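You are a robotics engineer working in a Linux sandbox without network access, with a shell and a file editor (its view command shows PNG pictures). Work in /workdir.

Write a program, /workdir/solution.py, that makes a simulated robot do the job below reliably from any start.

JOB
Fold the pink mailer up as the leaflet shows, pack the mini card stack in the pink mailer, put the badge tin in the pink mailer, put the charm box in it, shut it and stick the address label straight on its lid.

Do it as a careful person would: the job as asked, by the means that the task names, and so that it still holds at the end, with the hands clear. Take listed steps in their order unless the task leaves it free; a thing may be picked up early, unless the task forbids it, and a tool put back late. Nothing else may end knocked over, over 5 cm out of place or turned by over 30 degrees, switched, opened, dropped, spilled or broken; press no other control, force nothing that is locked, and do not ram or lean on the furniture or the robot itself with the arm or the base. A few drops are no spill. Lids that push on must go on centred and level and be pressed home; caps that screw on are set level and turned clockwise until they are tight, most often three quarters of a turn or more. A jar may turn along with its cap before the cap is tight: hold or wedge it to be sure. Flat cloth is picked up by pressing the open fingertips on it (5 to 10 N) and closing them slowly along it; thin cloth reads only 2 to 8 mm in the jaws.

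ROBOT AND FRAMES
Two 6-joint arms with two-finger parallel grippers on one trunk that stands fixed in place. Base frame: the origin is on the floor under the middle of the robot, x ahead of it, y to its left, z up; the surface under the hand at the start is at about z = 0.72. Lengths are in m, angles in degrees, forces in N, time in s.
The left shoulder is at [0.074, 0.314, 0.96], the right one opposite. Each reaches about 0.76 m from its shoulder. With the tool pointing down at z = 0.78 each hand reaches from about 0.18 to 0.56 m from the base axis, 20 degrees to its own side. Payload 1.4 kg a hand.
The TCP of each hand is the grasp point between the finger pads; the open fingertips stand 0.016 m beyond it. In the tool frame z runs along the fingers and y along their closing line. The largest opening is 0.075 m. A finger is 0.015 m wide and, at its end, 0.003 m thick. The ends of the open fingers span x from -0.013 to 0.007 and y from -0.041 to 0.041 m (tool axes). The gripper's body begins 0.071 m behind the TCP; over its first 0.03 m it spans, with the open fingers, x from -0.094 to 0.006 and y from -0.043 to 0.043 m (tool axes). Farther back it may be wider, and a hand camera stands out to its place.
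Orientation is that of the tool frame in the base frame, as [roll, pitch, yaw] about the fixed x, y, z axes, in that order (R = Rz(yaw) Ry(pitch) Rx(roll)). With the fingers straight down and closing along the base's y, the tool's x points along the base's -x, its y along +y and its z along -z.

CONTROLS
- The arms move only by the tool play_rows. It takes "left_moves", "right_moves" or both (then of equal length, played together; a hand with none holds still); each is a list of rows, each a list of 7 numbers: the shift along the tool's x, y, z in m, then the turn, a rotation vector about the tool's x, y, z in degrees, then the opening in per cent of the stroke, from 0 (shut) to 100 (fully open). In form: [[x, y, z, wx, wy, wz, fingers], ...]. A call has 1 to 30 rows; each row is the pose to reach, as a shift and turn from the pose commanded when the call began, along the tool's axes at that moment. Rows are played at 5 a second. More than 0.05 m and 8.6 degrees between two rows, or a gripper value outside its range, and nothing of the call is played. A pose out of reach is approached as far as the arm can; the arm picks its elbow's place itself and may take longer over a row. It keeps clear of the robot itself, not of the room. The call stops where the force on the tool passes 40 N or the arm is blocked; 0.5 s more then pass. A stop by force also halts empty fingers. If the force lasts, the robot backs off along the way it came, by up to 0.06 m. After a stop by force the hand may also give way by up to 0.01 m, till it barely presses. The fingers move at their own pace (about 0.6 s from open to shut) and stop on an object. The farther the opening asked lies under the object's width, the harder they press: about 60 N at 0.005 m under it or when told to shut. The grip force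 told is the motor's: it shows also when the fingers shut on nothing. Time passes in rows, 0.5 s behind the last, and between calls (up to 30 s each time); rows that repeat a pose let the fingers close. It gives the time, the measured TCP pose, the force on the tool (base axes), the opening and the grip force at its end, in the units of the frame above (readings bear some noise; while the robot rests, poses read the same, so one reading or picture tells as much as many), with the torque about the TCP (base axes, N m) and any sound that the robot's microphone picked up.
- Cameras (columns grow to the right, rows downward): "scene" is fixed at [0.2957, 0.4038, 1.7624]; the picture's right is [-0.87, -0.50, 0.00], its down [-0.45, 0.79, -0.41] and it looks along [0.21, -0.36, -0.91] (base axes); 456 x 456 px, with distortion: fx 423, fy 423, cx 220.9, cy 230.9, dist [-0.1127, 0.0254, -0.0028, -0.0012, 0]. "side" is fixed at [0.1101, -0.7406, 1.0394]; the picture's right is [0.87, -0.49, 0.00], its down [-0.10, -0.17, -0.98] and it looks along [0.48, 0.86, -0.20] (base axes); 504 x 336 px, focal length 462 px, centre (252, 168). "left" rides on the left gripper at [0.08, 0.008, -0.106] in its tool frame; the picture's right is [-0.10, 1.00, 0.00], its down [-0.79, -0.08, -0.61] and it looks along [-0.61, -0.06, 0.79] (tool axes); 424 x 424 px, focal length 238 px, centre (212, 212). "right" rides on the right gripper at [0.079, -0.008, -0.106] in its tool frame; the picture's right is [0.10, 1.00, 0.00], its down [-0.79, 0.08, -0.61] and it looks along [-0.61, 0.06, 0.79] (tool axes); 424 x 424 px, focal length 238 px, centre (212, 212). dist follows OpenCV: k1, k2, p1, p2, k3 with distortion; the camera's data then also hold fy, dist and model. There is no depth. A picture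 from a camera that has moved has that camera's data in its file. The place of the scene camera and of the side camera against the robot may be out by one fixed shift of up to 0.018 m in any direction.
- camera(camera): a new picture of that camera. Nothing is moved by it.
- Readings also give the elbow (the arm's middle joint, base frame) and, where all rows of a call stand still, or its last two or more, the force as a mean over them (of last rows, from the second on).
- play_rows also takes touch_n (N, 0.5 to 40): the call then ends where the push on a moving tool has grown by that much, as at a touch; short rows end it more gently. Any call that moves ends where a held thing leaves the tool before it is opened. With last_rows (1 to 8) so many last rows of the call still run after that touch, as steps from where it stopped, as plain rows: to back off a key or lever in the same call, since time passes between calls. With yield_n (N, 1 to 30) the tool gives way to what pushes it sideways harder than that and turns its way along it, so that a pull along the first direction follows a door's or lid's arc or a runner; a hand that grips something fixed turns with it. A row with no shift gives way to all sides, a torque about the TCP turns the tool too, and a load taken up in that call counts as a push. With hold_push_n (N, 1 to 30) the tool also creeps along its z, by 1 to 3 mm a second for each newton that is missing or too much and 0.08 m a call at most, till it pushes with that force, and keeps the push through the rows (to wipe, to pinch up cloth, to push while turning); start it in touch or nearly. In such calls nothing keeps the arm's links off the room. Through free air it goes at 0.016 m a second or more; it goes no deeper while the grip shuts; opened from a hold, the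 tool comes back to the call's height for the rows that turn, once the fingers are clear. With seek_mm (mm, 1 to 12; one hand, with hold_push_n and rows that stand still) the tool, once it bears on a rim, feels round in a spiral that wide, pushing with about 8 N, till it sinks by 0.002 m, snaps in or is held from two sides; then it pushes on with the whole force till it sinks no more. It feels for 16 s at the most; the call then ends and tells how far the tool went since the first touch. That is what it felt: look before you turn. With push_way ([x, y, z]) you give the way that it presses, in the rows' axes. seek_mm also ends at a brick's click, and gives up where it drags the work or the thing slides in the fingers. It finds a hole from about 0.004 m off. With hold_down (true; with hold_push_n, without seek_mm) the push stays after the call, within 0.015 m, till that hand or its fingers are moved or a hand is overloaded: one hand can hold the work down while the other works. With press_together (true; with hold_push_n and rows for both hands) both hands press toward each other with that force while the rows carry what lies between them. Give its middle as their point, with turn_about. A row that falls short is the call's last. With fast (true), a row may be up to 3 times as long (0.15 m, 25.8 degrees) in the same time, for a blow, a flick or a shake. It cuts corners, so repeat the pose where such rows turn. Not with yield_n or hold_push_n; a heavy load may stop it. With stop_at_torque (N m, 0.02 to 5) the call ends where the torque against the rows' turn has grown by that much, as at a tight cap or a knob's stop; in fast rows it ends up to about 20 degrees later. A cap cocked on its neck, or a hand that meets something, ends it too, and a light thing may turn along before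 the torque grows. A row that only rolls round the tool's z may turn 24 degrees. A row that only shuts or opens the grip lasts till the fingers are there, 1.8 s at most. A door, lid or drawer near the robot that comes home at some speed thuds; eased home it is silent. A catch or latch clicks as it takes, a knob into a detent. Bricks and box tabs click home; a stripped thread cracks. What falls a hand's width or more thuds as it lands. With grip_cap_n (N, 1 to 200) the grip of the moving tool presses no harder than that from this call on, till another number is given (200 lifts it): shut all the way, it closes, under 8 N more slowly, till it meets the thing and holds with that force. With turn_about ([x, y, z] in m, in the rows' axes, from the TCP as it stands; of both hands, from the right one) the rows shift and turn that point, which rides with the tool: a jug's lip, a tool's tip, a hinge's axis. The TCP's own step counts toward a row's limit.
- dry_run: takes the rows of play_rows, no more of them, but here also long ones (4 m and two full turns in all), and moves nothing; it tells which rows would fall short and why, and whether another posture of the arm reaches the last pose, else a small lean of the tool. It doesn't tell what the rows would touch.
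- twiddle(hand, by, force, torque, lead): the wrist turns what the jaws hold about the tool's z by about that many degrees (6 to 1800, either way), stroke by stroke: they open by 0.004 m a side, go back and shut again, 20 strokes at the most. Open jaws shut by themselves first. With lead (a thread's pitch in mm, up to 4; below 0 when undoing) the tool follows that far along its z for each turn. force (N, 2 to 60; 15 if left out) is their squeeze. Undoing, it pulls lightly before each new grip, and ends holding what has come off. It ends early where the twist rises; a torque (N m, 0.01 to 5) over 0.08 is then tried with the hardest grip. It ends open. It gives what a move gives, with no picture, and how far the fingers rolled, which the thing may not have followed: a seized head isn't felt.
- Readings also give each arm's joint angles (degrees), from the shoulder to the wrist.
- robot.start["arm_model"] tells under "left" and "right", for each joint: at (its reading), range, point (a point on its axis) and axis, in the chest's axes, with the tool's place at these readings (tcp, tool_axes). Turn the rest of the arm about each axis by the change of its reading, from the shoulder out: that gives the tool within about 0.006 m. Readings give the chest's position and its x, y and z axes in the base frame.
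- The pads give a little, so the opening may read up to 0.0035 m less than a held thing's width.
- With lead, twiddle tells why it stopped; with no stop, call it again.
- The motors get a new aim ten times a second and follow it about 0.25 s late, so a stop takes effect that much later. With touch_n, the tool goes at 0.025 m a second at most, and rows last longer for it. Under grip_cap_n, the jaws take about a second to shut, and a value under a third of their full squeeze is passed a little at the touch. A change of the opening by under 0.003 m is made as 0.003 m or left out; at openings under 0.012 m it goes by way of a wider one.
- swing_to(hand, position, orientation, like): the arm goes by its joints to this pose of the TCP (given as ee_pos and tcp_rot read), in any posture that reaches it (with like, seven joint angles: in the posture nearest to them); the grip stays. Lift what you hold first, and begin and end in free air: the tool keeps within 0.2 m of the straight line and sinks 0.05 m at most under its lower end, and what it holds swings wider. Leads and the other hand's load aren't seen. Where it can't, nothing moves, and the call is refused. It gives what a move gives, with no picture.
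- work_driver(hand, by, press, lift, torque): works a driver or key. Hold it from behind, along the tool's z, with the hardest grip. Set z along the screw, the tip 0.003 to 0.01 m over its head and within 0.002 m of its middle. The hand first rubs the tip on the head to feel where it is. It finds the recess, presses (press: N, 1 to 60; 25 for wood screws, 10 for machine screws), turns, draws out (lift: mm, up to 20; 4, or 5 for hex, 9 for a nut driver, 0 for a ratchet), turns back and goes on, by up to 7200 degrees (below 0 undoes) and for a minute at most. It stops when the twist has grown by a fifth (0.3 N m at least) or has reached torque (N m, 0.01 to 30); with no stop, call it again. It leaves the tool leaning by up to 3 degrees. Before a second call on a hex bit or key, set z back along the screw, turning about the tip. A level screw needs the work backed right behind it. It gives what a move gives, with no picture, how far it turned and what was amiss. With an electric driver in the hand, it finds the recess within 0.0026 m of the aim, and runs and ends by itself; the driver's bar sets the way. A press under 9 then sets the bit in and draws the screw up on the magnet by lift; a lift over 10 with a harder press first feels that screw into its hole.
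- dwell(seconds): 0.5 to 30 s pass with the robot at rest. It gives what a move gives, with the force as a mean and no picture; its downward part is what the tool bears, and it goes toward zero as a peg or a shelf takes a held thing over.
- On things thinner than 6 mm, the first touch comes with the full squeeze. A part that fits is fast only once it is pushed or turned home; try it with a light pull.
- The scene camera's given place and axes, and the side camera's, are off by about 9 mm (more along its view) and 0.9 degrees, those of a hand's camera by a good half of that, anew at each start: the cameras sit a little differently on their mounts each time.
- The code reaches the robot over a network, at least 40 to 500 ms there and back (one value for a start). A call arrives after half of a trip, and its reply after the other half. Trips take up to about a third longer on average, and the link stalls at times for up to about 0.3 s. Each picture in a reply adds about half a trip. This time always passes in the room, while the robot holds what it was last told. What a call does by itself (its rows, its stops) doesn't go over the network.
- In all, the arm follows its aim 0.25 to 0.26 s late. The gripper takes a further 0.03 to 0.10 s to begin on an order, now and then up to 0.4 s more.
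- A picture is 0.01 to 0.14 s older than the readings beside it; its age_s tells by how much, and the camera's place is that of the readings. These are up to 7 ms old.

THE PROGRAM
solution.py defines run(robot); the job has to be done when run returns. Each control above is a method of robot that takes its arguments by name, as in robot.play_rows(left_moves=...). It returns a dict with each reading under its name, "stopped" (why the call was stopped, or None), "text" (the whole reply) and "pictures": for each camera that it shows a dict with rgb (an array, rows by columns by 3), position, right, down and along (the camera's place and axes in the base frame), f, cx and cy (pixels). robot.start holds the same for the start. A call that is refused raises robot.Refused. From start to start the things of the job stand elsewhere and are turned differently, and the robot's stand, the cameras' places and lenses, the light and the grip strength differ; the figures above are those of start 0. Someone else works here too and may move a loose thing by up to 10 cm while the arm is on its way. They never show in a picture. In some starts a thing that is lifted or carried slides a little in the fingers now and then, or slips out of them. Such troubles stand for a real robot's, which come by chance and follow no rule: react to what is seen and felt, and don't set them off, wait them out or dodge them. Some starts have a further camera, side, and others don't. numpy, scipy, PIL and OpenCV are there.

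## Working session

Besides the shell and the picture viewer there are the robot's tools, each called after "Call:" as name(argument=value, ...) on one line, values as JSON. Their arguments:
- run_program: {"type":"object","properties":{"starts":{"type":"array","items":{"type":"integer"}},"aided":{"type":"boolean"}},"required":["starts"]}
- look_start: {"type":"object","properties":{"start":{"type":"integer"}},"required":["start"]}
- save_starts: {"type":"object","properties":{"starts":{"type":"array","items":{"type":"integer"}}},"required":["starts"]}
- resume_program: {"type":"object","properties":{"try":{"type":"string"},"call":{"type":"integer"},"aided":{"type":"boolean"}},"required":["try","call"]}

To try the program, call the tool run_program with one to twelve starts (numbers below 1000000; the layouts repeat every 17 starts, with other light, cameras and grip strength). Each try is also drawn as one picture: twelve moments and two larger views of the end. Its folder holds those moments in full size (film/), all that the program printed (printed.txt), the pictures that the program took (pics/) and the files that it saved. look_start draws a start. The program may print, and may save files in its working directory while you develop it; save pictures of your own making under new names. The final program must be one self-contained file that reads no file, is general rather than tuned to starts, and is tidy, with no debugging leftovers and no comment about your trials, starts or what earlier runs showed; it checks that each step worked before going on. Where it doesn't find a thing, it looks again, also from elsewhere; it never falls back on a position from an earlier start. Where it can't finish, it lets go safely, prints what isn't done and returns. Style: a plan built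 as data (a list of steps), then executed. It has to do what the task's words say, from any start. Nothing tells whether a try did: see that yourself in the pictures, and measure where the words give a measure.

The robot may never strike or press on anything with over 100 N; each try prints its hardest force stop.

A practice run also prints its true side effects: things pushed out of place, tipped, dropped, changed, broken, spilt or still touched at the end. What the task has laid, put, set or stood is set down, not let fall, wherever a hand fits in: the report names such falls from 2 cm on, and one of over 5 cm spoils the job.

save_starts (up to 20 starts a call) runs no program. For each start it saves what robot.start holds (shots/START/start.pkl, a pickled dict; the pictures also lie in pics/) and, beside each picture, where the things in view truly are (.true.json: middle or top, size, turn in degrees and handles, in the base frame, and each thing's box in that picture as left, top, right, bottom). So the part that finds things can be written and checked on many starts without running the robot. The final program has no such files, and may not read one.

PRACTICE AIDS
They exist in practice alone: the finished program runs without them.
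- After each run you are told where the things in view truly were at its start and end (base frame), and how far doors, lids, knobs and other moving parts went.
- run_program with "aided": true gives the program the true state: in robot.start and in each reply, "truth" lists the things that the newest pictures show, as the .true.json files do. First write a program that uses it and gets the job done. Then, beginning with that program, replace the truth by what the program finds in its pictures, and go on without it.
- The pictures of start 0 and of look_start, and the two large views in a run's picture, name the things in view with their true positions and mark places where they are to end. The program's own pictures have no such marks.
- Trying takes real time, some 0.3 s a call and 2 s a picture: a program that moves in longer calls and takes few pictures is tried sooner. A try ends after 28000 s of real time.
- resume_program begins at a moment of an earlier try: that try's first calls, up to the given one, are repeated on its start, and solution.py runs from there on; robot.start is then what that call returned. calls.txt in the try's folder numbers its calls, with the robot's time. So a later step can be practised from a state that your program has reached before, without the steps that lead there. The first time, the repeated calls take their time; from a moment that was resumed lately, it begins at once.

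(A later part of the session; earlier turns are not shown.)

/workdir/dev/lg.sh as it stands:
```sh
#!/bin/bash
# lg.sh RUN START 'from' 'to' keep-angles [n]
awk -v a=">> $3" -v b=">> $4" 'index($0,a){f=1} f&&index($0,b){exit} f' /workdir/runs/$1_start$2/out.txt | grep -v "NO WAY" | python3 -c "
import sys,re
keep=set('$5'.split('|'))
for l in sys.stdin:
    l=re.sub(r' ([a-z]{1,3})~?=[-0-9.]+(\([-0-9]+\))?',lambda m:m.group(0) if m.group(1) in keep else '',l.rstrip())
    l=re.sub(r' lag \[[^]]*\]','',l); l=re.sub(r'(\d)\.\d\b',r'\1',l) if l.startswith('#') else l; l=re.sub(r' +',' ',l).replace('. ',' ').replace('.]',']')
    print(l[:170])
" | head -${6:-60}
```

```bash
cd /workdir; cat src/d_see.py
```

```text
# ---------------------------------------------------------------- seeing the mailer

COLOURS = {"pink": (190, 146, 158), "wood": (175, 155, 122), "white": (205, 205, 205), "paper": (160, 156, 150),
           "slate": (62, 66, 75), "blue": (55, 79, 110), "yellow": (195, 172, 68), "purple": (102, 70, 142),
           "teal": (50, 115, 118), "black": (32, 32, 33), "floor": (75, 58, 38), "red": (150, 85, 85),
           "lilac": (200, 170, 215)}


class Picture:
    """A picture, its camera's pose, and how pink each of its pixels is."""

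    def __init__(self, data):
        self.rgb = np.asarray(data["rgb"], np.float32)
        self.focal, self.centre = vec(data["f"], data.get("fy", data["f"])), vec(data["cx"], data["cy"]) - 0.5
        self.distortion = np.zeros(5) if data.get("dist") is None else data["dist"]
        self.pose = self.given = camera_pose(data)
        red, green, blue = np.moveaxis(cv2.GaussianBlur(self.rgb, (0, 0), 0.6), -1, 0)
        magenta = np.sqrt(red * blue) - green
        clear = (magenta > 0.12 * green + 3) & (red > blue) & (red > 70)
        self.pink = magenta / (np.median(magenta[clear]) if clear.sum() > 200 else 35)
        self.cast = np.median(self.rgb[clear], axis=0) / COLOURS["pink"] if clear.sum() > 200 else np.ones(3)
        dark = (red < 0.42 * np.percentile(red, 85)) & (self.pink < 0.4)
        self.hidden = cv2.dilate(cv2.morphologyEx(dark.astype(np.uint8), cv2.MORPH_OPEN, np.ones((6, 6))), np.ones((7, 7)))
        self.covered = np.pad(np.zeros(np.subtract(red.shape, 4), np.uint8), 2, constant_values=1)
        self.hidden |= self.covered

    @property
    def eye(self):
        return self.pose[:3, 3]

    def project(self, points):
        local = (points - self.eye) @ self.pose[:3, :3]
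        x, y = np.moveaxis(np.clip(local[..., :2] / np.maximum(local[..., 2:], 1), -1.3, 1.3), -1, 0)
        k1, k2, p1, p2, k3 = self.distortion
        r = x * x + y * y
        radial = 1 + r * (k1 + r * (k2 + r * k3))
        return np.stack([x * radial + 2 * p1 * x * y + p2 * (r + 2 * x * x),
                         y * radial + 2 * p2 * x * y + p1 * (r + 2 * y * y)], -1) * self.focal + self.centre

    def at(self, image, pixels, order=1):
        return map_coordinates(image, np.moveaxis(pixels[..., ::-1], -1, 0), order=order, mode="nearest")

    def hide(self, centres, radii):
        """Mark the pixels that these balls cover."""
        depths = (centres - self.eye) @ self.pose[:3, 2]
        for pixel, radius, depth in zip(self.project(centres), radii, depths):
            if depth > 1.5 * radius + 20:
                cv2.circle(self.covered, tuple(int(round(p)) for p in pixel), int(self.focal[0] * (radius + 2) / depth + 1), 1, -1)
        self.hidden |= self.covered


def card_model():
    """Points along all panels' outlines, their outward directions, whether they lie on creases, and the planes that bound each panel."""
    owners, points, outward, planes = [], [], [], np.tile(vec(0, 0, 0, -1), (len(PANELS), 10, 1))
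    for index, panel in enumerate(PANELS.values()):
        planes[index, :2] = (0, 0, 1, -CARD / 2), (0, 0, -1, -CARD / 2)
        for k, (a, b) in enumerate(zip(panel.outline, np.roll(panel.outline, -1, 0))):
            normal = np.r_[unit(b - a)[::-1] * (1, -1), 0]
            planes[index, 2 + k] = np.r_[normal, -normal[:2] @ a]
            count = int(np.linalg.norm(b - a) / 5)
            for share in (np.arange(count) + 0.5) / max(count, 1):
                owners.append(index), points.append(np.r_[a + (b - a) * share, 0]), outward.append(normal)
    flat = Mailer(np.eye(4)).frames()
    beyond = np.array([apply(list(flat.values())[i], point + normal / 2) for i, point, normal in zip(owners, points, outward)])
    creased = np.any([beside(name, apply(inv(frame), beyond)) < 0 for name, frame in flat.items()], axis=0)
    return np.array(owners), np.array(points), np.array(outward), creased, planes


OWNERS, OUTLINE, OUTWARD, CREASED, PLANES = card_model()


def carried_by(hinge):
    """The panels that turn with a hinge."""
    names = [hinge]
    for name, panel in PANELS.items():
        names += [name] * (panel.parent in names)
    return names


CARRIED = {hinge: np.isin(list(PANELS), carried_by(hinge)) for hinge in PANELS}
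Edges = namedtuple("Edges", "owners points outward pixels normals slopes")


def first_hits(frames, eye, points):
    """For the lines of sight through points: the panel met first (-1 for none), and whether on one of its faces."""
    planes = (PLANES @ inv(frames)).reshape(-1, 4).astype(np.float32)
    rates = ((points - eye).astype(np.float32) @ planes[:, :3].T).reshape(-1, *PLANES.shape[:2])
    rates[np.abs(rates) < 1e-6] = 1e-6
    crossings = -(planes @ np.r_[eye, 1].astype(np.float32)).reshape(PLANES.shape[:2]) / rates
    entries, exits = np.where(rates < 0, crossings, 0), np.where(rates > 0, crossings, np.inf).min(-1)
    depths = entries.max(-1)
    depths[depths >= exits] = np.inf
    panels, rays = depths.argmin(1), np.arange(len(points))
    met = np.isfinite(depths[rays, panels])
    return np.where(met, panels, -1), met & (entries[rays, panels].argmax(-1) < 2)


def visible_edges(picture, mailer, among=slice(None)):
    """The points at which a pink face should border on something else in a picture."""
    frames = np.array(list(mailer.frames().values()))
    owners, own = OWNERS[among], frames[OWNERS[among]]
    points = own[:, :3, 3] + np.einsum("nij,nj->ni", own[:, :3, :3], OUTLINE[among])
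    outward = np.einsum("nij,nj->ni", own[:, :3, :3], OUTWARD[among])
    points += own[:, :3, 2] * CARD / 2 * np.sign(((picture.eye - points) * own[:, :3, 2]).sum(1))[:, None]
    pixels = picture.project(points)
    rates = np.stack([picture.project(points + step) - pixels for step in np.eye(3)], -1)
    along = np.einsum("nij,nj->ni", rates, np.cross(own[:, :3, 2], outward))
    normals = unit(along[:, ::-1] * (1, -1) + 1e-9)
    slopes = np.einsum("ni,nij->nj", normals, rates)
    scale = (slopes * outward).sum(1, keepdims=True)
    edges = Edges(owners, points, outward, pixels, normals * np.sign(scale), slopes * np.sign(scale))
    keep = np.flatnonzero((picture.at(picture.hidden, pixels, 0) == 0) & (np.abs(scale[:, 0]) > 0.15) & (np.linalg.norm(along, axis=1) > 0.15))
    step = outward / np.maximum(np.abs(scale), 0.15)
    keep = keep[~first_hits(frames, picture.eye, (points + 2.4 * step)[keep])[1]]
    folds = keep[CREASED[among][keep]]
    keep = np.setdiff1d(keep, folds[first_hits(frames, picture.eye, (points + 2.4 * step + 1.5 * CARD * outward)[folds])[0] >= 0])
    inside, face = first_hits(frames, picture.eye, (points - 2 * step)[keep])
    return Edges(*[field[keep[face & (inside == owners[keep])]] for field in edges])


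def edge_offsets(picture, edges, reach):
    """How far outward of each expected edge the pink ends in the picture, and how clearly."""
    steps = np.arange(-reach - 2, reach + 2.1, 0.5)
    pixels = edges.pixels[:, None] + steps[:, None] * edges.normals[:, None]
    pink = picture.at(picture.pink, pixels)
    capped = np.clip(pink, 0, 0.8) / 0.8
    clearness = (capped[:, :-8] + capped[:, 1:-7] + capped[:, 2:-6]) / 3 - np.minimum(capped[:, 6:-2], capped[:, 8:])
    fall = pink[:, 2:-6] - pink[:, 6:-2]
    rating = np.clip(clearness, 0, 1) * np.clip(fall, 0, 1.5) * np.exp(-(steps[4:-4] / reach) ** 2) * (picture.at(picture.hidden, pixels[:, 4:-4], 0) == 0)
    rows, best = np.arange(len(pink)), np.clip(rating.argmax(1), 1, len(steps) - 10)
    before, peak, after = (fall[rows, best + k] for k in (-1, 0, 1))
    offsets = steps[4 + best] + np.clip(0.25 * (after - before) / np.maximum(2 * peak - before - after, 1e-3), -0.75, 0.75)
    return offsets, np.clip(clearness[rows, best], 0, 1) * (rating[rows, best] > 0.03)


def agreement(picture, mailer, among=slice(None), reach=2.5):
    """For each edge point that should be in view, how well the picture bears it out (0 to 1)."""
    offsets, clearness = edge_offsets(picture, visible_edges(picture, mailer, among), reach)
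    return np.clip(clearness / 0.6, 0, 1) / (1 + (offsets / (0.7 * reach)) ** 4)


def scan(picture, pose, ranges, steps, radius, template):
    """The pose, within ranges of x, y and heading, at which a template's points meet the highest values.

    For each step's size the template gives images, points in the thing's frame, and their weights.
    """
    scale = picture.focal[0] / np.linalg.norm(picture.eye - pose[:3, 3])
    for step in steps:
        sizes = vec(step, step, np.degrees(step / radius))
        x, y, heading = grid(*[np.arange(-n, n + 1) * size for n, size in zip(np.ceil(ranges / sizes), sizes)])
        poses, ratings = pose @ shift(x, y) @ turn(2, heading), 0
        for image, points, weights in template(step):
            blurred = cv2.GaussianBlur(image, (0, 0), max(0.5 * step * scale, 0.6))
            ratings += np.concatenate([picture.at(blurred, picture.project(apply(part, points)), int(step * scale < 1.5)) @ weights
                                       for part in np.array_split(poses, len(poses) // 2000 + 1)])
        pose, ranges = poses[ratings.argmax()], 1.4 * sizes * (np.asarray(ranges) > 0)
    return pose


def search(picture, mailer, distance, angle):
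    """The mailer moved over the table, by up to this distance and angle, to where its outline suits the picture best."""
    pink = np.where(picture.hidden, 0.5, np.clip(picture.pink * 2 - 0.5, 0, 1)).astype(np.float32)
    frames = np.array(list(mailer.frames().values()))
    points = frames[OWNERS, :3, 3] + np.einsum("nij,nj->ni", frames[OWNERS, :3, :3], OUTLINE)
    outward = np.einsum("nij,nj->ni", frames[OWNERS, :3, :3], OUTWARD)
    rim = np.flatnonzero(first_hits(frames, picture.eye, points + 10 * outward)[0] < 0)
    rim = rim[::len(rim) // 120 + 1]
    pairs = apply(inv(mailer.pose), np.concatenate([points[rim] - 9 * outward[rim], points[rim] + 9 * outward[rim]]))
    return mailer.folded({}, scan(picture, mailer.pose, (distance, distance, angle), (14, 6, 2.5), 170,
                                  lambda step: [(pink, pairs, np.repeat([1, -1], len(rim)))]))


def fit(picture, mailer, spread, hinges, reaches=(10, 7, 5, 4, 3, 3), start=None):
    """The mailer adjusted to a picture's edges, and the information that these hold on its pose and the named hinges.

    `spread` tells how unsure its pose is (shifts and turns in its own frame), `hinges` how unsure each angle.
    """
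    weights, state = np.r_[spread, list(hinges.values())] ** -2.0, start or mailer
    for reach in reaches:
        edges, frames = visible_edges(picture, state), state.frames()
        offsets, clearness = edge_offsets(picture, edges, reach)
        turning = [np.radians(np.cross(edges.points - frame[:3, 3], edges.slopes) @ frame[:3, :3])
                   for frame in [state.pose] + [frames[name] for name in hinges]]
        rates = np.column_stack([edges.slopes @ state.pose[:3, :3], turning[0]]
                                + [-rate[:, 1] * CARRIED[name][edges.owners] for name, rate in zip(hinges, turning[1:])])
        known = np.r_[six_of(inv(mailer.pose) @ state.pose), [state.angles[name] - mailer.angles[name] for name in hinges]]
        change = np.zeros(len(weights))
        for tolerance in np.linspace(reach, max(reach / 4, 0.8), 5):
            trust = 0.4 * clearness ** 2 / (1 + ((offsets - rates @ change) / tolerance) ** 2) ** 2
            information = rates.T @ (trust[:, None] * rates)
            change = np.linalg.solve(information + np.diag(weights), rates.T @ (trust * offsets) - weights * known)
        state = state.folded({name: state.angles[name] + step for name, step in zip(hinges, change[6:])}, state.pose @ pose_of(change[:6]))
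    return state, information


# ---------------------------------------------------------------- calibrating

ARM_SPREAD = np.repeat(vec(2, 2, 10, 1, 6, 0.6), 3)
SCENE_SPREAD = np.repeat(vec(14, 1.0), 3)
HAND_JITTER = np.repeat(vec(0.7, 0.2), 3)
SEEN_FINGERTIPS = vec((4.7, -39.2, 14.8), (4.7, 39.2, 14.8))
LINE_OF_SIGHT = unit(vec(-0.3, 0, 1))
Sighting = namedtuple("Sighting", "side picture joints mailer weight")


def photograph(cell, side=None):
    """A picture of one hand's camera or of the scene camera, with the camera's calibrated pose and the arms marked."""
    name = SIDE.get(side, "scene")
    for _ in range(4 if side else 0):
        before = cell.arms[side].reading
        cell.wait(0.5)
        if np.abs(cell.arms[side].reading - before).max() < 1:
            break
    picture = Picture(cell.call("camera", camera=name)["pictures"][name])
    picture.cast = cell.casts.setdefault(name, picture.cast)
    picture.pose = cell.arms[side].pose @ cell.arms[side].true_lens() if side else picture.given @ pose_of(cell.scene_error)
    if side:
        burden = cell.arms[side].burden
        picture.hide(apply(cell.arms[side].pose, burden[None, :3]), burden[3:])
    for other in set(SIDE) - {side}:
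        arm = cell.arms[other]
        links = arm.true_links(arm.joints)
        picture.hide(*arm.balls(links, arm.width))
        for a, b in zip(links[1:3], links[2:4]):
            picture.hide(np.linspace(a[:3, 3], b[:3, 3], 10), np.full(10, 35))
    return picture


def viewing(cell, side, point, distances, attitudes, cost=0.0):
    """The best of the poses in which a hand's camera sees a point from one of these distances, clear of the fingers."""
    lens = cell.arms[side].lens[:3, 3]
    poses = np.concatenate([placed(attitudes, point, lens + distance * LINE_OF_SIGHT) for distance in distances])
    cost = (cost + np.zeros((len(distances), len(attitudes))) + np.arange(len(distances))[:, None]).ravel()
    return cell.choose(side, [Stage(poses, OPEN, cell.mailer, (), cost), Stage(shift(z=-35) @ poses, OPEN, cell.mailer)])[0].poses


def fingertip_pixels(pictures, arm):
    """Where the open fingers end in a hand's pictures; they are what stays dark in all of them."""
    light = np.percentile([picture.rgb.max(2) for picture in pictures], 75, axis=0).astype(np.float32)
    found = []
    for u, v in pictures[0].project(apply(pictures[0].pose @ inv(arm.lens), SEEN_FINGERTIPS)).astype(int) - 45:
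        window = cv2.resize(light[v:v + 100, u:u + 90], None, fx=4, fy=4)
        labels = cv2.connectedComponents((window < (np.percentile(window, 2) + np.median(window[:200])) / 2).astype(np.uint8))[1]
        rows, columns = np.nonzero(labels == np.bincount(labels[-1], minlength=2)[1:].argmax() + 1)
        if not len(rows) or rows.min() == 0:
            raise Trouble(f"the {arm.name} hand's fingertips are not seen")
        found.append((u + (columns[rows < rows.min() + 5].mean() + 0.5) / 4 - 0.5, v + rows.min() / 4 - 0.5))
    return np.array(found)


def sight(cell, side):
    """How the flat mailer lies before a camera, and how much that finding counts; None if it is not made out."""
    picture = photograph(cell, side)
    mailer, information = fit(picture, cell.mailer, (40, 40, 20, 4, 4, 8), {}, (16, 12, 9, 6, 4, 3, 2, 2), search(picture, cell.mailer, 42, 9))
    borne_out = agreement(picture, mailer)
    if borne_out.sum() < 35 or borne_out.mean() < 0.7:
        return None
    doubt = inv(information + 1e-4 * np.eye(6))
    if side:
        tool = inv(mailer.pose) @ cell.arms[side].pose
        lever = np.transpose([six_of(tool @ pose_of(step) @ inv(tool)) for step in np.diag(HAND_JITTER)])
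        doubt += lever @ lever.T
    return Sighting(side, picture, side and cell.arms[side].joints, inv(picture.pose) @ mailer.pose, inv(np.linalg.cholesky(doubt)))


def explain(cell, sightings, fingertips):
    """Adjust the arms, the cameras and the mailer's place to all sightings; tells how badly each is then met."""
    def misfits(values):
        cell.arms[LEFT].errors, cell.arms[RIGHT].errors, cell.scene_error, place = np.split(values, (18, 36, 42))
        cell.mailer = Mailer(flat_pose(*place))
        cameras = {None: iter([s.picture.given @ pose_of(cell.scene_error) for s in sightings if not s.side])}
        for side in {s.side for s in sightings} - {None}:
            arm = cell.arms[side]
            cameras[side] = iter(arm.true_links(np.array([s.joints for s in sightings if s.side == side]))[-1] @ arm.true_lens())
        parts = [s.weight @ six_of(inv(next(cameras[s.side]) @ s.mailer) @ cell.mailer.pose) for s in sightings]
        for side, (picture, pixels) in fingertips.items():
            seen = picture.project(apply(picture.pose @ inv(cell.arms[side].true_lens()), SEEN_FINGERTIPS))
            parts.append((seen - pixels).ravel() / 0.5)
        return np.concatenate(parts + [values[:42] / np.r_[ARM_SPREAD, ARM_SPREAD, SCENE_SPREAD]])

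    start = np.r_[cell.arms[LEFT].errors, cell.arms[RIGHT].errors, cell.scene_error, cell.mailer.pose[:2, 3], heading_of(cell.mailer.pose)]
    best = least_squares(misfits, start, loss="soft_l1", f_scale=2.5, x_scale="jac", max_nfev=8).x
    return np.linalg.norm(misfits(best)[:6 * len(sightings)].reshape(-1, 6), axis=1)


def varied_views(cell, side, count):
    """Poses for looking at the flat mailer whose joint angles differ as much as they can."""
    attitudes = ATTITUDES[-ATTITUDES[:, 2, 2] > cos(50)]
    lens = cell.arms[side].lens[:3, 3]
    poses = np.concatenate([placed(attitudes, apply(cell.mailer.pose, vec(x, side * y, 0)), lens + 250 * LINE_OF_SIGHT)
                            for x, y in ((-40, 0), (0, 90), (60, 0), (110, 40))])
    joints, cost = cell.rate(side, Stage(poses, OPEN, cell.mailer))
    good = np.flatnonzero(cost + cell.rate(side, Stage(shift(z=-45) @ poses, OPEN, cell.mailer))[1] < 1)
    if len(good) < count:
        raise Trouble(f"the {SIDE[side]} hand cannot get a view of the mailer")
    chosen = [good[np.linalg.norm(joints[good] - np.median(joints[good], axis=0), axis=1).argmin()]]
    while len(chosen) < count:
        chosen.append(good[np.linalg.norm((joints[good, None] - joints[chosen]) * (1, 1, 1, 1, 1, 0.6), axis=2).min(1).argmax()])
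    return poses[chosen[:1] + sorted(chosen[1:], key=lambda i: joints[i, 5])]


def calibrate(cell):
    """Find the flat mailer and, by looking at it from many sides, the errors of the arms and of the cameras."""
    for side, arm in cell.arms.items():
        arm.errors, cell.scene_error = np.zeros(18), np.zeros(6)
        cell.park(side)
    cell.mailer = search(photograph(cell), Mailer(flat_pose(360, -90, 0)), 240, 54)
    sightings, fingertips = [sight(cell, None)], {}
    if sightings[0] is None:
        raise Trouble("the flat mailer is not seen")
    for side in SIDE:
        for pose in varied_views(cell, side, 7):
            cell.travel(side, pose, OPEN)
            sightings += filter(None, [sight(cell, side)])
            explain(cell, sightings, fingertips)
        pictures = [s.picture for s in sightings if s.side == side]
        if len(pictures) < 5:
            raise Trouble(f"the {SIDE[side]} camera has too few good views of the mailer")
        fingertips[side] = pictures[0], fingertip_pixels(pictures, cell.arms[side])
        cell.park(side)
    misfits = explain(cell, sightings + list(filter(None, [sight(cell, None)])), fingertips)
    if np.sort(misfits)[-2] > 6 or misfits[[0, -1]].max() > 6:
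        raise Trouble("the pictures of the mailer do not agree")


# ---------------------------------------------------------------- following the mailer

def support(picture, mailer, among=slice(None)):
    return (agreement(picture, mailer, among, 3) - 0.4).sum()


def swept(picture, mailer, paths):
    """Of several ways in which the mailer may be folded, the one that the picture bears out best; a great change needs good grounds."""
    def change(angles):
        return max((abs(angle - mailer.angles[name]) for name, angle in angles.items()), default=0)

    def shown(angles):
        return change(angles) < 12 or support(picture, mailer.folded(angles), np.any([CARRIED[name] for name in angles], axis=0)[OWNERS]) > 2

    ranked = sorted([{}] + paths, key=lambda angles: min(change(angles) / 4, 4) - support(picture, mailer.folded(angles)))
    return mailer.folded(next(filter(shown, ranked)))


def span(hinge, low, high):
    """Angles of a hinge between two bounds, in steps that suit the length of what it carries."""
    step = 2 if hinge in ("back wall", "lid") or "outer" in hinge else 3.5
    return [{hinge: angle} for angle in np.arange(low, high + 1, step)]


def follow_mailer(picture, mailer, choices, moved, height, locked):
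    """The mailer as a picture shows it; it may have moved over the table by so much, and lie so much higher or lower."""
    choices = [paths for paths in choices if not locked & set(paths[0])]
    hinges = {name: 0.7 + abs(angle) / 25 for name, angle in mailer.angles.items() if name not in locked and not -5 <= angle <= 2}
    hinges.update({name: 6 for paths in choices for name in paths[0]})

    def fitted(far):
        spread = np.r_[far, far, height, height / 3, height / 3, far / 2]
        state = fit(picture, search(picture, mailer, far, far / 3) if far > 10 else mailer, spread, hinges, (10, 7, 5))[0]
        for paths in choices:
            state = swept(picture, state, paths)
        guess = mailer.folded({name: state.angles[name] for paths in choices for name in paths[0]})
        return fit(picture, guess, spread, hinges, (5, 4, 3, 3), state)[0]

    near, far = fitted(3.0), fitted(moved)
    return far if support(picture, far) > support(picture, near) + 5 else near


def take_in(cell, picture, guess, choices, moved, height):
    """Bring the model of the mailer up to date with a picture, if that bears it out; tells whether it does."""
    state = follow_mailer(picture, guess, choices, moved, height, cell.locked)
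    borne_out = agreement(picture, state)
    if borne_out.sum() > 0.52 * len(borne_out) + 5:
        cell.mailer = state
    return cell.mailer is state


def look(cell, side=None, choices=(), moved=14.0):
    """Bring the model of the mailer up to date with a new picture, and give that picture.

    `choices` are lists of ways in which parts of it may be folded. If it is not where it was, it is looked for.
    """
    picture = photograph(cell, side)
    if not take_in(cell, picture, cell.mailer, choices, moved, 3.0 if side else 0.7):
        scene = photograph(cell) if side else picture
        if any(take_in(cell, scene, guess, choices, 14.0, 0.7) for guess in (cell.mailer, search(scene, cell.mailer, 130, 36))):
            if side:
                take_in(cell, picture, cell.mailer, choices, 8.0, 3.0)
        elif sum((agreement(each, cell.mailer, reach=5) - 0.4).sum() for each in (picture, scene)) < 0:
            raise Trouble("the mailer is not made out")
    return picture


def overlooking(cell, side, point, distances, toward=(0, 0, -1)):
    """A pose from which a hand's camera looks at a point, as nearly in this direction as there is room."""
    sights = ATTITUDES[:, :3, :3] @ LINE_OF_SIGHT @ unit(vec(*toward))
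    return viewing(cell, side, point, distances, ATTITUDES[sights > cos(45)], 60 * (1 - sights[sights > cos(45)]))


def overviews(cell):
    """Pictures of the table: first the scene camera's, then those of the hands' cameras from several places."""
    cell.park_both()
    yield photograph(cell)
    for side in SIDE:
        for y in (400, 200, 0):
            cell.travel(side, overlooking(cell, side, vec(430, side * y, TABLE), (320, 280), (0.3, 0, -1)), OPEN)
            yield photograph(cell, side)
        cell.park(side)
```

```bash
cd /workdir; dev/lg.sh 052 29 'raise the right outer' 'zzz' 'fw|bw|ro|rt|ri' 70
```

```text
>> raise the right outer wall [39 min, cpu 112 s]
 thread right 0.4s room 6 effort 82 {'address label': (-11, 0), 'mailer': (-6, 1), 'beam': (-6, 3)} 10/50/58 0/65/60
 thread left 0.2s room 50 effort 6 {} -91/-87/30 -91/-87/30
 thread right 0.4s room 6 effort 82 {'beam': (-8, 0), 'mailer': (-10, 1)} 26/60/54 20/82/60
 thread left 0.2s room 11 effort 5 {} 90/-85/20
 thread right 0.3s room 7 effort 45 {'beam': (-4, 3), 'address label': (-2, 1), 'mailer': (-10, 1)} 26/60/54 0/65/60
 thread left 0.2s room 17 effort 5 {} 90/-85/20
 thread right 0.3s room 12 effort 60 {'address label': (-3, 0), 'beam': (-4, 2), 'mailer': (-10, 1)} 26/60/54 20/82/60
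 thread left 0.2s room 52 effort 6 {} -90/-85/20
 thread right 0.3s room 5 effort 36 {'address label': (-5, 0), 'mailer': (-6, 1), 'beam': (-6, 3)} 10/50/58 0/75/70
 thread left 0.2s room 27 effort 6 {} -91/-88/50 -91/-88/50
 thread right 0.3s room 4 effort 27 {'address label': (-8, 0), 'mailer': (-2, 2)} -30/70/54 -40/65/60
 thread left 0.2s room 51 effort 7 {} -90/-85/20
 thread left 0.1s room 25 effort 0 {} -90/-0/2 -59/31/2
 thread right 0.1s room 30 effort 0 {} 90/-0/2 121/31/2
 look #410 49 0.92 d[ 3.2 1.1 1 -1 0.2 0.5] moved[3.3 3.4 0.1]
#411 t1049 slide:12 tip[-29 46 93] err[ 0 2 -3] F[ 3 -3 -1] w39 | [437 10 721] 25 0 bw=88 fw=89
 look #413 89 0.87 d[ 1.2 2.9 2 -1.2 0.1 0.1] moved[-0.6 0.4 -0.6]
 thread right 0.3s room 7 effort 24 {'address label': (-8, 0), 'mailer': (-3, 1)} -22/70/54 -20/65/60
 thread left 0.2s room 38 effort 7 {} -90/-81/11 -90/-81/11
 look #417 117 0.93 d[-0.6 -0.4 2.3 -0.4 0.7 0 ] moved[-1.8 -3.3 -0.1]
#418 t1061 hold:7 tip[-52 29 42] err[ 0 -0 -0] F[ 2 -3 14] w2 | [437 9 723] 25 1 bw=89 fw=90
 thread right 0.7s room 6 effort 25 {'address label': (-8, 0), 'mailer': (-2, 2)} -30/70/54 -20/65/60
 look #422 132 0.90 d[ 2.7 -1.9 3.7 0.1 -0.3 0.6] moved[ 2.9 -2.4 0.6]
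#423 t1073 raise_side:5 tip[-65 36 119] err[-2 2 -5] F[ 0 2 -1] w2 | [434 10 812] 25 12 bw=89 fw=90
 TROUBLE the right hand cannot reach along its way
#423 t1073 then | [434 10 812] 25 12 bw=89 fw=90
#424 t1075 lift_off:11 tip[ -34 -264 90] err[12 -8 -7] F[ 3 -1 -1] w0 | [434 10 812] 25 12 bw=89 fw=90
 look #427 194 0.00 d[-590.1 40.9 3.7 -0.1 -0.3 -85.4] moved[0 0 0]
 look #427 194 0.00 d[-590.1 40.9 3.7 -0.1 -0.3 -85.4] moved[0 0 0]
 look #427 258 0.19 d[-703.3 -107.5 4.2 -0.1 -0.3 -96.7] moved[ 138.7 -124.9 -11.4] bw=85(89)
 LOOK FAILED
 thread left 0.2s room 20 effort 0 {} 175/-2/36
 look #430 105 0.00 d[-42 39.1 3.7 0.3 -0.1 96.6] moved[0 0 0]
 look #431 194 0.00 d[-42 39.1 3.7 0.3 -0.1 96.6] moved[-0 0 -0]
 look #431 114 0.10 d[ 35.2 -85.9 3.1 0.2 -0.2 131.8] moved[-133.1 -62.3 35.2]
 LOOK FAILED
>> raise the right outer wall [42 min, cpu 126 s]
 thread right 0.3s room 11 effort 26 {'address label': (-9, 0), 'mailer': (-2, 2)} -30/65/54 -40/65/60
 thread left 0.2s room 35 effort 7 {} -90/-77/10 -90/-77/10
 look #434 116 0.00 d[-60.6 15.2 3.7 0.3 -0.1 103.6] moved[ 0 0 -0]
 look #435 131 0.05 d[-64 28.9 3.8 0.3 -0.1 109.5] moved[14.1 0.1 5.9]
 look #435 158 0.07 d[ 13.8 -105.5 3.1 0.3 -0.2 118.7] moved[-134.8 -43.9 15 ]
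 LOOK FAILED
 TROUBLE the mailer is not made out
#435 t1100 then | [438 -54 721] -78 0 bw~=89 fw=91
 look #437 170 0.07 d[-103.2 -14.5 3.7 0.3 -0.1 98.1] moved[-18.9 48.4 -5.5]
 look #437 136 0.07 d[-68.2 -10.7 3.6 0.3 -0.1 98.9] moved[-23.4 13.5 -4.7] bw=98(89)
 look #437 180 0.24 d[ 38.6 -41.7 3.3 0.3 -0.1 87.8] moved[-78.7 -83 -15.8]
 LOOK FAILED
 thread left 0.2s room 20 effort 0 {} 175/-2/36
 look #441 108 0.01 d[-60.7 15.4 3.9 0.2 -0.1 103.7] moved[ 0.2 -0 0.1]
 look #442 188 0.04 d[-60.7 15.8 3.8 0.3 -0.1 103.9] moved[ 0.6 -0 0.3]
 look #442 78 0.08 d[ 44.2 -96.2 3.1 0.3 -0.2 145.2] moved[-133 -75.6 41.5] bw=92(89)
 LOOK FAILED
>> raise the right outer wall [43 min, cpu 132 s]
 thread right 0.3s room 11 effort 26 {'address label': (-9, 0), 'mailer': (-2, 2)} -30/65/54 -40/65/60
 thread left 0.2s room 35 effort 7 {} -90/-77/10 -90/-77/10
 look #446 118 0.00 d[-60.6 15.2 3.7 0.3 -0.1 103.6] moved[0 0 0]
 look #447 131 0.05 d[-63.8 28.3 3.8 0.3 -0.1 109.2] moved[13.5 0 5.6]
 look #447 100 0.07 d[ 10.3 -109.5 3.1 0.3 -0.2 121.2] moved[-137.9 -39.5 17.6] bw=93(89)
 LOOK FAILED
 TROUBLE the mailer is not made out
#447 t1127 then | [438 -54 721] -78 0 bw~=89 fw=91
 look #449 187 0.11 d[-69.2 -17.6 3.6 0.3 -0.1 102.3] moved[-29.9 16.1 -1.3] bw=92(89)
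 look #449 137 0.07 d[-67.3 -9.6 3.6 0.3 -0.1 99.9] moved[-22.5 12.4 -3.7] bw=98(89)
 look #449 180 0.24 d[ 38.7 -41.7 3.3 0.2 -0.1 87.9] moved[-78.7 -83.1 -15.7]
 LOOK FAILED
 thread left 0.2s room 20 effort 0 {} 175/-2/36
 look #452 106 0.01 d[-60.7 15.4 3.9 0.2 -0.1 103.7] moved[ 0.2 -0 0.1]Traceback (most recent call last):
  File "<string>", line 7, in <module>
    print(l[:170])
    ~~~~~^^^^^^^^^
BrokenPipeError: [Errno 32] Broken pipe
```

```bash
cd /workdir; dev/lg.sh 052 55 'press the label' 'zzz' 'l|tf' 60; echo; dev/lg.sh 052 22 'press the label' 'zzz' 'l|tf' 25;  echo; dev/lg.sh 052 50 'press the label' 'zzz' 'l|tf' 25
```

```text
>> press the label on [64 min, cpu 154 s]
 thread left 0.9s room 9 effort 0 {} -80/-60/12
 look #609 75 0.97 d[ 1 -2.5 -2 -0.2 0.6 -0.2] moved[ 1.2 -2.5 -0.2]
 STOP #611 stopped in row 29 (left hand): the force on the tool passed its limit at 40 N (the readings are from after the stop); the commanded pose is now the measured on
#613 t1596 press_label:3 tip[ 26 -35 68] err[-0 0 0] F[ 0 0 -0] w0 | [397 -42 721] 8 0 l=92 tf=88
 TROUBLE a move ended early (stopped in row 29 (left hand): the force on the tool passed its limit at 40 N (the readings are from after the stop); the commanded pose is n
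#613 t1596 then | [397 -42 721] 8 0 l=92 tf=88
#614 t1599 lift_off:11 tip[ 19 -22 134 ] err[ 0 1 -3] F[ 1 -3 -1 ] w0 | [397 -42 721] 8 0 l=92 tf=88
 look #616 71 0.95 d[ 0.4 -1.6 -2 -0.2 0.6 -0.2] moved[-0.5 1.8 0 ]
 thread right 0.3s room 34 effort 0 {} 112/-38/24
 look #619 63 0.81 d[-1.1 1.1 0.7 -0.2 0.5 0.1] moved[-1.6 2.7 0.3]
>> press the label on [65 min, cpu 156 s]
 thread left 0.8s room 9 effort 0 {} -160/-160/0
 look #623 115 0.78 d[-0.1 -0.7 1.2 -0.1 0.2 0.2] moved[ 1.1 -1.8 0 ]
 STOP #626 stopped in row 16 (left hand): the force on the tool passed its limit at 40 N (the readings are from after the stop); the commanded pose is now the measured on
#628 t1641 press_label:3 tip[-29 -33 61] err[0 0 0] F[-1 0 -0] w0 | [397 -42 721] 8 0 l=92 tf=88
 TROUBLE a move ended early (stopped in row 16 (left hand): the force on the tool passed its limit at 40 N (the readings are from after the stop); the commanded pose is n
#628 t1641 then | [397 -42 721] 8 0 l=92 tf=88
#629 t1643 lift_off:11 tip[-30 -34 128] err[ 0 0 -2] F[ 2 -5 -0] w0 | [397 -42 721] 8 0 l=92 tf=88
 look #631 71 0.98 d[ 0.1 -0.4 1.2 -0.1 0.2 0.1] moved[ 0.2 0.2 -0.1]
 thread right 0.3s room 33 effort 0 {} 112/-38/24
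 look #635 57 0.81 d[-1.2 1.2 1.3 -0.1 0.1 0.1] moved[-1.3 1.6 0 ]
>> press the label on [67 min, cpu 158 s]
 thread left 0.7s room 9 effort 0 {} -160/-160/0
 look #640 131 0.80 d[-1 -0.5 1 -0.2 -0 -0 ] moved[ 0.2 -1.7 -0.1]
 STOP #641 stopped in row 12 (left hand): the force on the tool passed its limit at 40 N (the readings are from after the stop); the commanded pose is now the measured on
#643 t1673 press_label:3 tip[ -5 -15 62] err[0 0 0] F[0 1 0] w0 | [397 -41 721] 8 0 l=92 tf=88
 TROUBLE a move ended early (stopped in row 12 (left hand): the force on the tool passed its limit at 40 N (the readings are from after the stop); the commanded pose is n
#643 t1673 then | [397 -41 721] 8 0 l=92 tf=88
#644 t1675 lift_off:11 tip[ -3 -11 128] err[ 1 4 -4] F[-1 1 -0] w0 | [397 -41 721] 8 0 l=92 tf=88
 look #646 71 0.98 d[ 0.3 -1.4 1.1 -0.2 -0 -0 ] moved[1.4 0.1 0 ]
 thread right 0.3s room 33 effort 0 {} 112/-38/24
 look #649 72 0.67 d[-0.9 0.6 1.2 -0.3 -0.1 0.1] moved[-1.2 2 0.1]
>> press the label on [68 min, cpu 160 s]
 thread left 0.8s room 9 effort 0 {} -160/-160/0
 look #654 110 0.75 d[-0.7 -1.5 1.2 -0.3 -0.1 0.1] moved[ 0.2 -2.1 -0 ]
#657 t1717 press_label:3 tip[-30 -35 71] err[-1 1 -5] F[-0 0 -1] w0 | [397 -41 721] 8 0 l=92 tf=88
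#658 t1718 lift_off:11 tip[-30 -34 133] err[-0 2 -3] F[-1 2 -1] w0 | [397 -41 721] 8 0 l=92 tf=88
 look #660 71 0.98 d[ 0.4 -1.1 1.3 -0.3 -0.1 0.1] moved[1.1 0.4 0.1]
 found #660 bare 0.68 / 0.3 [-0 2 -0.7]
#660 t1723 done | [397 -41 721] 8 0 l~=92 tf~=88
 things mcs[ 4 7 11] 89/0 bt[ 2 1 27] -10/0 cb[ 1 -4 43] -90/0 al[ -2 -18 64] 89/3
CHECKPOINT #661 t1725 press the label on
#662 t1725 END | [397 -41 721] 8 0 l~=92 tf~=88
UNDONE 0 []

>> press the label on [58 min, cpu 149 s]
 thread left 0.7s room 10 effort 0 {} 40/0/12
 look #617 127 0.83 d[-1.4 -2.3 1.2 -0.1 1.7 0 ] moved[-0.4 -0.5 -0.2]
 STOP #619 stopped in row 18 (left hand): the force on the tool passed its limit at 40 N (the readings are from after the stop); the commanded pose is now the measured on
#621 t1373 press_label:3 tip[25 0 66] err[-0 -0 0] F[ 0 1 -0] w0 | [386 -60 721] 13 0 l=92 tf=88
 TROUBLE a move ended early (stopped in row 18 (left hand): the force on the tool passed its limit at 40 N (the readings are from after the stop); the commanded pose is n
#621 t1373 then | [386 -60 721] 13 0 l=92 tf=88
#622 t1375 lift_off:11 tip[ 10 0 131] err[-0 1 -3] F[-0 0 -1] w0 | [386 -60 721] 13 0 l=92 tf=88
 look #624 54 0.99 d[-1.7 -1.6 1.2 -0.1 1.7 0.2] moved[-0.3 0.7 0.2]
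 thread right 0.3s room 36 effort 0 {} 108/-42/24
 look #627 64 0.83 d[-2.1 1.1 0.8 -0.2 1.5 0.6] moved[-0.4 2.6 0.4]
>> press the label on [59 min, cpu 151 s]
 thread left 0.8s room 9 effort 0 {} -120/-60/12
 look #632 83 0.88 d[-1 -0.5 0.1 -0.9 0.7 0.1] moved[ 1.1 -1.6 -0.4]
#635 t1411 press_label:3 tip[-30 -35 73] err[-1 2 -4] F[ 1 -1 -1] w0 | [386 -59 721] 13 0 l=91 tf=88
#636 t1413 lift_off:11 tip[-36 -25 134 ] err[ 1 1 -2] F[ 0 0 -1] w0 | [386 -59 721] 13 0 l=91 tf=88
 look #638 55 0.98 d[-0.8 -2.7 0.1 -0.9 0.7 0.1] moved[ 0.4 -1.2 0 ]
 found #638 bare 0.7 / 0.3 [1.3 1.7 0 ]
#638 t1417 done | [386 -59 721] 13 0 l~=91 tf~=88
 things mcs[ 5 -8 11] -90/0 bt[ 5 -1 27] -9/0 cb[ 3 -8 43] 2/0 al[ 1 -19 64] -90/3
CHECKPOINT #639 t1418 press the label on
#640 t1418 END | [386 -59 721] 13 0 l~=91 tf~=88
UNDONE 0 []

>> press the label on [63 min, cpu 143 s]
 thread left 0.7s room 11 effort 0 {} 20/-60/12
 look #656 124 0.77 d[-1.1 0.7 0.6 0.4 2.3 0.7] moved[ 1.8 -0.3 -0.1]
 STOP #658 stopped in row 29 (left hand): the force on the tool passed its limit at 40 N (the readings are from after the stop); the commanded pose is now the measured on
#660 t1521 press_label:3 tip[ 27 -36 67] err[-0 0 0] F[-3 2 -0] w0 | [404 -56 721] -8 0 l=91 tf=88
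 TROUBLE a move ended early (stopped in row 29 (left hand): the force on the tool passed its limit at 40 N (the readings are from after the stop); the commanded pose is n
#660 t1521 then | [404 -56 721] -8 0 l=91 tf=88
#661 t1523 lift_off:11 tip[ 18 -23 134] err[ 1 0 -0] F[-1 1 -0] w0 | [404 -56 721] -8 0 l=91 tf=88
 look #663 71 0.99 d[-2.5 0.1 0.7 0.4 2.3 0.9] moved[-1.6 0.4 0.2]
 thread right 0.3s room 32 effort 0 {} 127/-23/24
 look #666 61 0.95 d[-2.7 2 1.7 0.3 1.8 0.9] moved[-0.2 1.9 -0.1]
>> press the label on [64 min, cpu 145 s]
 thread left 0.7s room 12 effort 0 {} 20/-60/12
 look #671 125 0.76 d[-1.8 -0.1 0.8 0.2 2.3 0.6] moved[ 0.9 -2 -0.3]
#674 t1561 press_label:3 tip[-30 -33 72] err[-0 2 -5] F[-1 1 -1] w0 | [404 -56 721] -8 0 l=92 tf=88
#675 t1562 lift_off:11 tip[-36 -22 132] err[ 1 2 -3] F[ 1 -0 -1] w0 | [404 -56 721] -8 0 l=92 tf=88
 look #677 71 0.98 d[-3.4 -0.1 0.9 0.2 2.3 1 ] moved[-1.6 -0 0.4]
 found #677 bare 0.63 / 0.3 [2.1 2 2.6]
#677 t1566 done | [404 -56 721] -8 0 l~=92 tf~=88
 things mcs[11 6 11] -89/0 bt[12 -2 27] 20/0 cb[ 3 -3 43] -87/0 al[ 3 -18 64] -88/3
CHECKPOINT #678 t1568 press the label on
#679 t1568 END | [404 -56 721] -8 0 l~=92 tf~=88
UNDONE 0 []
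```

```bash
cd /workdir; cat src/b_arm.py
```

```text
# ---------------------------------------------------------------- the arms

JOINTS = [0, 1, 3, 4, 5, 6]
JOINT_RANGE = np.array([[-148, -88, 2, -88, 2, -118], [173, 118, 175, 88, 178, 118]], float)
JOINT_STIFFNESS = vec(80, 80, 80, 20, 20, 20) * 1000 * np.pi / 180
JOINT_FRICTION = vec(0.27, 0.68, 0.42, 0.4, 0.5, 0.4)
JOINT_SAG = vec(0, 0.025, 0.076, 0.464, 0.229, 0) / 1000
JOINT_PLAY = vec(0, 0.12, 0.08, 0.15, 0.33, 0)
UPPER_ARM, FOREARM, WRIST, TOOL = vec(0, 0, 264), vec(245, 0, 60), vec(74, 0, 0), vec(44, 0, 166.4)
OPEN = 75.0
MOST_LAG = 85.0     # a little more, and the robot takes the arm for blocked
FINGERTIP = vec(1, 0, 16)
BEAM = Block(shift(55, 0, 825), (215, 800, 68))

FREE = np.zeros(6)
Way = namedtuple("Way", "pose grip force", defaults=(None, FREE))


def wrench(force, offset=(0, 0, 0)):
    """A force that acts this far from the middle of the fingertips, and its moment about that."""
    return np.concatenate(np.broadcast_arrays(force, np.cross(offset, force)), -1)


def gripper_balls(opening, side):
    """Centres and radii of balls that fill the gripper."""
    finger = [(5.5 - 0.14 * h, 16 - h, 1.5 + 0.14 * h) for h in (2, 6, 10.5, 16, 22.5, 30, 39, 50, 63)]
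    finger += [(-4.5, 14, 1.6), (-12, 2, 2), (-20, -12, 2.5), (-28, -25, 3), (-52, -37, 3), (-80, -46, 3), (-90, -53, 4),
               (-14, -25, 5), (-25, -40, 7), (-50, -49, 6)]
    balls = [(x, s * (opening / 2 + r), z, r) for x, z, r in finger for s in (1, -1)]
    balls += [(x, y, -69, 15) for x in (-7, -32, -56, -81) for y in (-30, 0, 30)]
    balls += [(-44, 0, -110, 31), (-44, 0, -140, 31), (85, 8 * side, -111, 18)]
    balls += [(x, 8 * side, 0.16 * x - 123.6, 8) for x in (-4, 13, 30, 46, 61)]
    balls = np.array(balls, float)
    return balls[:, :3], balls[:, 3]


ARM_BALLS = {4: vec((0, 0, 0, 33), (0, 0, 34, 33), (4, 0, 68, 32)),
             3: vec((2, -12, 2, 43), (0, 14, 0, 38), (48, 0, 58, 35), (48, 0, 0, 38)),
             2: vec((40, 0, 40, 44), (78, 0, 55, 38), (120, 0, 57, 34), (160, 0, 60, 36), (205, 0, 62, 40)),
             1: vec((0, 0, 260, 52), (0, 0, 205, 38), (0, 0, 160, 38), (0, 0, 115, 38))}
ARM_RADII = np.concatenate([balls[:, 3] for balls in ARM_BALLS.values()])
BEHIND_TIP = np.r_[FINGERTIP[2] - gripper_balls(0, 1)[0][:, 2], np.full(len(ARM_RADII), 200.0), 0]
EMPTY = vec(-44, 0, -120, 1)


class Arm:
    """One arm: its kinematics as read and as calibrated, and what it was last told."""

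    def __init__(self, side, start):
        self.side, self.name = side, SIDE[side]
        self.foot = shift(*1000 * np.add(start["chest position"], start["arm_model"][self.name]["point"][0]))
        self.foot[2, 3] = 1000 * start["chest position"][2]
        self.signs = vec(-side, 1, 1, 1, side, -side)
        self.errors = np.zeros(18)      # joint offsets, the foot's pose, the camera's pose on the tool
        self.burden = EMPTY             # the centre and the radius of a ball round what the hand carries
        self.read(start)
        self.lens = inv(self.reading) @ camera_pose(start["pictures"][self.name])
        self.command, self.aim = self.reading, self.joints
        self.grip, self.force, self.drift = min(OPEN, self.width), FREE, np.zeros(6)

    def read(self, reply):
        self.reading = shift(*1000 * np.array(reply[self.name + "_ee_pos"]))
        self.reading[:3, :3] = Rotation.from_euler("xyz", reply[self.name + "_tcp_rot"], degrees=True).as_matrix()
        self.joints = self.inverse(self.reading)[0]
        self.width = 1000 * reply[self.name + "_grip_width"]
        self.load = np.array(reply[self.name + "_contact_force"])

    def links(self, joints):
        """Frames of the six links and of the tool, as the motors reckon them."""
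        a = np.moveaxis((joints - vec(0, 0, 90, 0, 90, 0)) * self.signs, -1, 0)
        frames = [self.foot @ turn(2, a[0])]
        for offset, axis, angle in zip((vec(20, 0, 0), UPPER_ARM, FOREARM, WRIST, np.zeros(3)), (1, 1, 1, 2, 0), a[1:]):
            frames.append(frames[-1] @ shift(*offset) @ turn(axis, angle))
        return frames + [frames[-1] @ turn(1, 90) @ shift(*TOOL)]

    def inverse(self, pose):
        """Joint angles for tool poses as the motors reckon them, and how far these stay inside the arm's range."""
        wrist = inv(self.foot) @ pose @ shift(*-TOOL) @ turn(1, -90)
        swing = atan(wrist[..., 1, 3], wrist[..., 0, 3])
        m = turn(2, -swing) @ wrist
        pitch = atan(-m[..., 2, 0], m[..., 0, 0])
        pitch = np.where(pitch < -120, pitch + 360, pitch)
        out, up = m[..., 0, 3] - 20 - WRIST[0] * cos(pitch), m[..., 2, 3] + WRIST[0] * sin(pitch)
        upper, fore, span = UPPER_ARM[2], np.linalg.norm(FOREARM), np.hypot(out, up)
        bend = np.degrees(np.arccos(np.clip((span ** 2 - upper ** 2 - fore ** 2) / (2 * upper * fore), -1, 1)))
        shoulder = atan(out, up) - atan(fore * sin(bend), upper + fore * cos(bend))
        elbow = bend - atan(FOREARM[0], FOREARM[2])
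        joints = np.stack([swing, shoulder, elbow, pitch - shoulder - elbow,
                           np.degrees(np.arcsin(np.clip(m[..., 1, 0], -1, 1))), atan(-m[..., 1, 2], m[..., 1, 1])], -1)
        joints = joints * self.signs + vec(0, 0, 90, 0, 90, 0)
        room = np.minimum(joints - JOINT_RANGE[0], JOINT_RANGE[1] - joints)
        room[..., 4] -= 12
        return joints, np.minimum(room.min(-1), np.minimum(bend - 18, (upper + fore - span) / 2))

    def torques(self, frames, point, force, first=6):
        """Joint torques of a force and moment at a point that the joints before `first` carry."""
        arms = np.stack([f[..., :3, 3] for f in frames[:6]], -2)
        axes = np.stack([f[..., :3, axis] for f, axis in zip(frames, (2, 1, 1, 1, 2, 0))], -2)
        moments = np.cross(point[..., None, :] - arms, force[..., None, :3]) + force[..., None, 3:]
        return (axes * moments).sum(-1) * self.signs * (np.arange(6) < first)

    def sag(self, joints, force=FREE):
        """How far the links hang off their motors under their own weight while the tool pushes with this force."""
        f = self.links(joints)
        masses = [(1, UPPER_ARM / 2, 1.3), (2, FOREARM / 2, 0.9), (3, WRIST / 2, 0.45),
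                  (6, vec(-44, 0, -170), 0.35), (6, vec(-35, 0, -90), 0.6)]
        weight = sum(self.torques(f, apply(f[i], at), wrench(vec(0, 0, -9.81 * kg)), min(i + 1, 6)) for i, at, kg in masses)
        weight = weight - self.torques(f, apply(f[6], FINGERTIP), force)
        return JOINT_SAG * weight + JOINT_PLAY * np.tanh(weight / 100)

    def mounting(self):
        return self.foot @ pose_of(self.errors[6:12]) @ inv(self.foot)

    def true_lens(self):
        return shift(*self.errors[12:15]) @ self.lens @ pose_of(np.r_[0, 0, 0, self.errors[15:]])

    def true_links(self, joints, force=FREE):
        return [self.mounting() @ f for f in self.links(joints + self.errors[:6] + self.sag(joints, force))]

    def solve(self, pose):
        """Motor angles that truly bring the tool to these poses, and their room to the limits."""
        joints, room = self.inverse(inv(self.mounting()) @ pose)
        joints = joints - self.errors[:6] - self.sag(joints)
        return joints, np.minimum(room, np.minimum(joints - JOINT_RANGE[0], JOINT_RANGE[1] - joints).min(-1))

    @property
    def pose(self):
        return self.true_links(self.joints, self.force)[-1]

    @property
    def target(self):
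        return self.true_links(self.aim)[-1]

    def balls(self, links, opening):
        centres, radii = gripper_balls(opening, self.side)
        parts = [apply(links[6], centres)] + [apply(links[i], balls[:, :3]) for i, balls in ARM_BALLS.items()]
        return np.concatenate(parts + [apply(links[6], self.burden[None, :3])], -2), np.r_[radii, ARM_RADII, self.burden[3]]

    def strained(self, joints, force):
        """The motors' aim that makes the soft joints stand at these angles and push with this force."""
        if not np.any(force):
            return joints
        frames = self.links(joints)
        bend = self.torques(frames, apply(frames[6], FINGERTIP), force) / JOINT_STIFFNESS
        return joints + bend + self.sag(joints) - self.sag(joints, force)

    def lag(self, joints, force):
        """How far the tool stays behind its command while it pushes with this force."""
        return np.linalg.norm((self.links(self.strained(joints, force))[-1] - self.links(joints)[-1])[..., :3, 3], axis=-1)

    def compensated(self, joints, force):
        """The pose to command for these angles and this force, with a lead for the joints' friction."""
        force = force * MOST_LAG / max(self.lag(joints, force), MOST_LAG)
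        self.drift = np.clip(self.drift + (joints - self.aim) / 0.15, -1, 1)
        self.aim, self.force = joints, force
        aim = self.strained(joints, force) + JOINT_FRICTION * self.drift
        return self.links(np.clip(aim, JOINT_RANGE[0] + 0.5, JOINT_RANGE[1] - 0.5))[-1]
```

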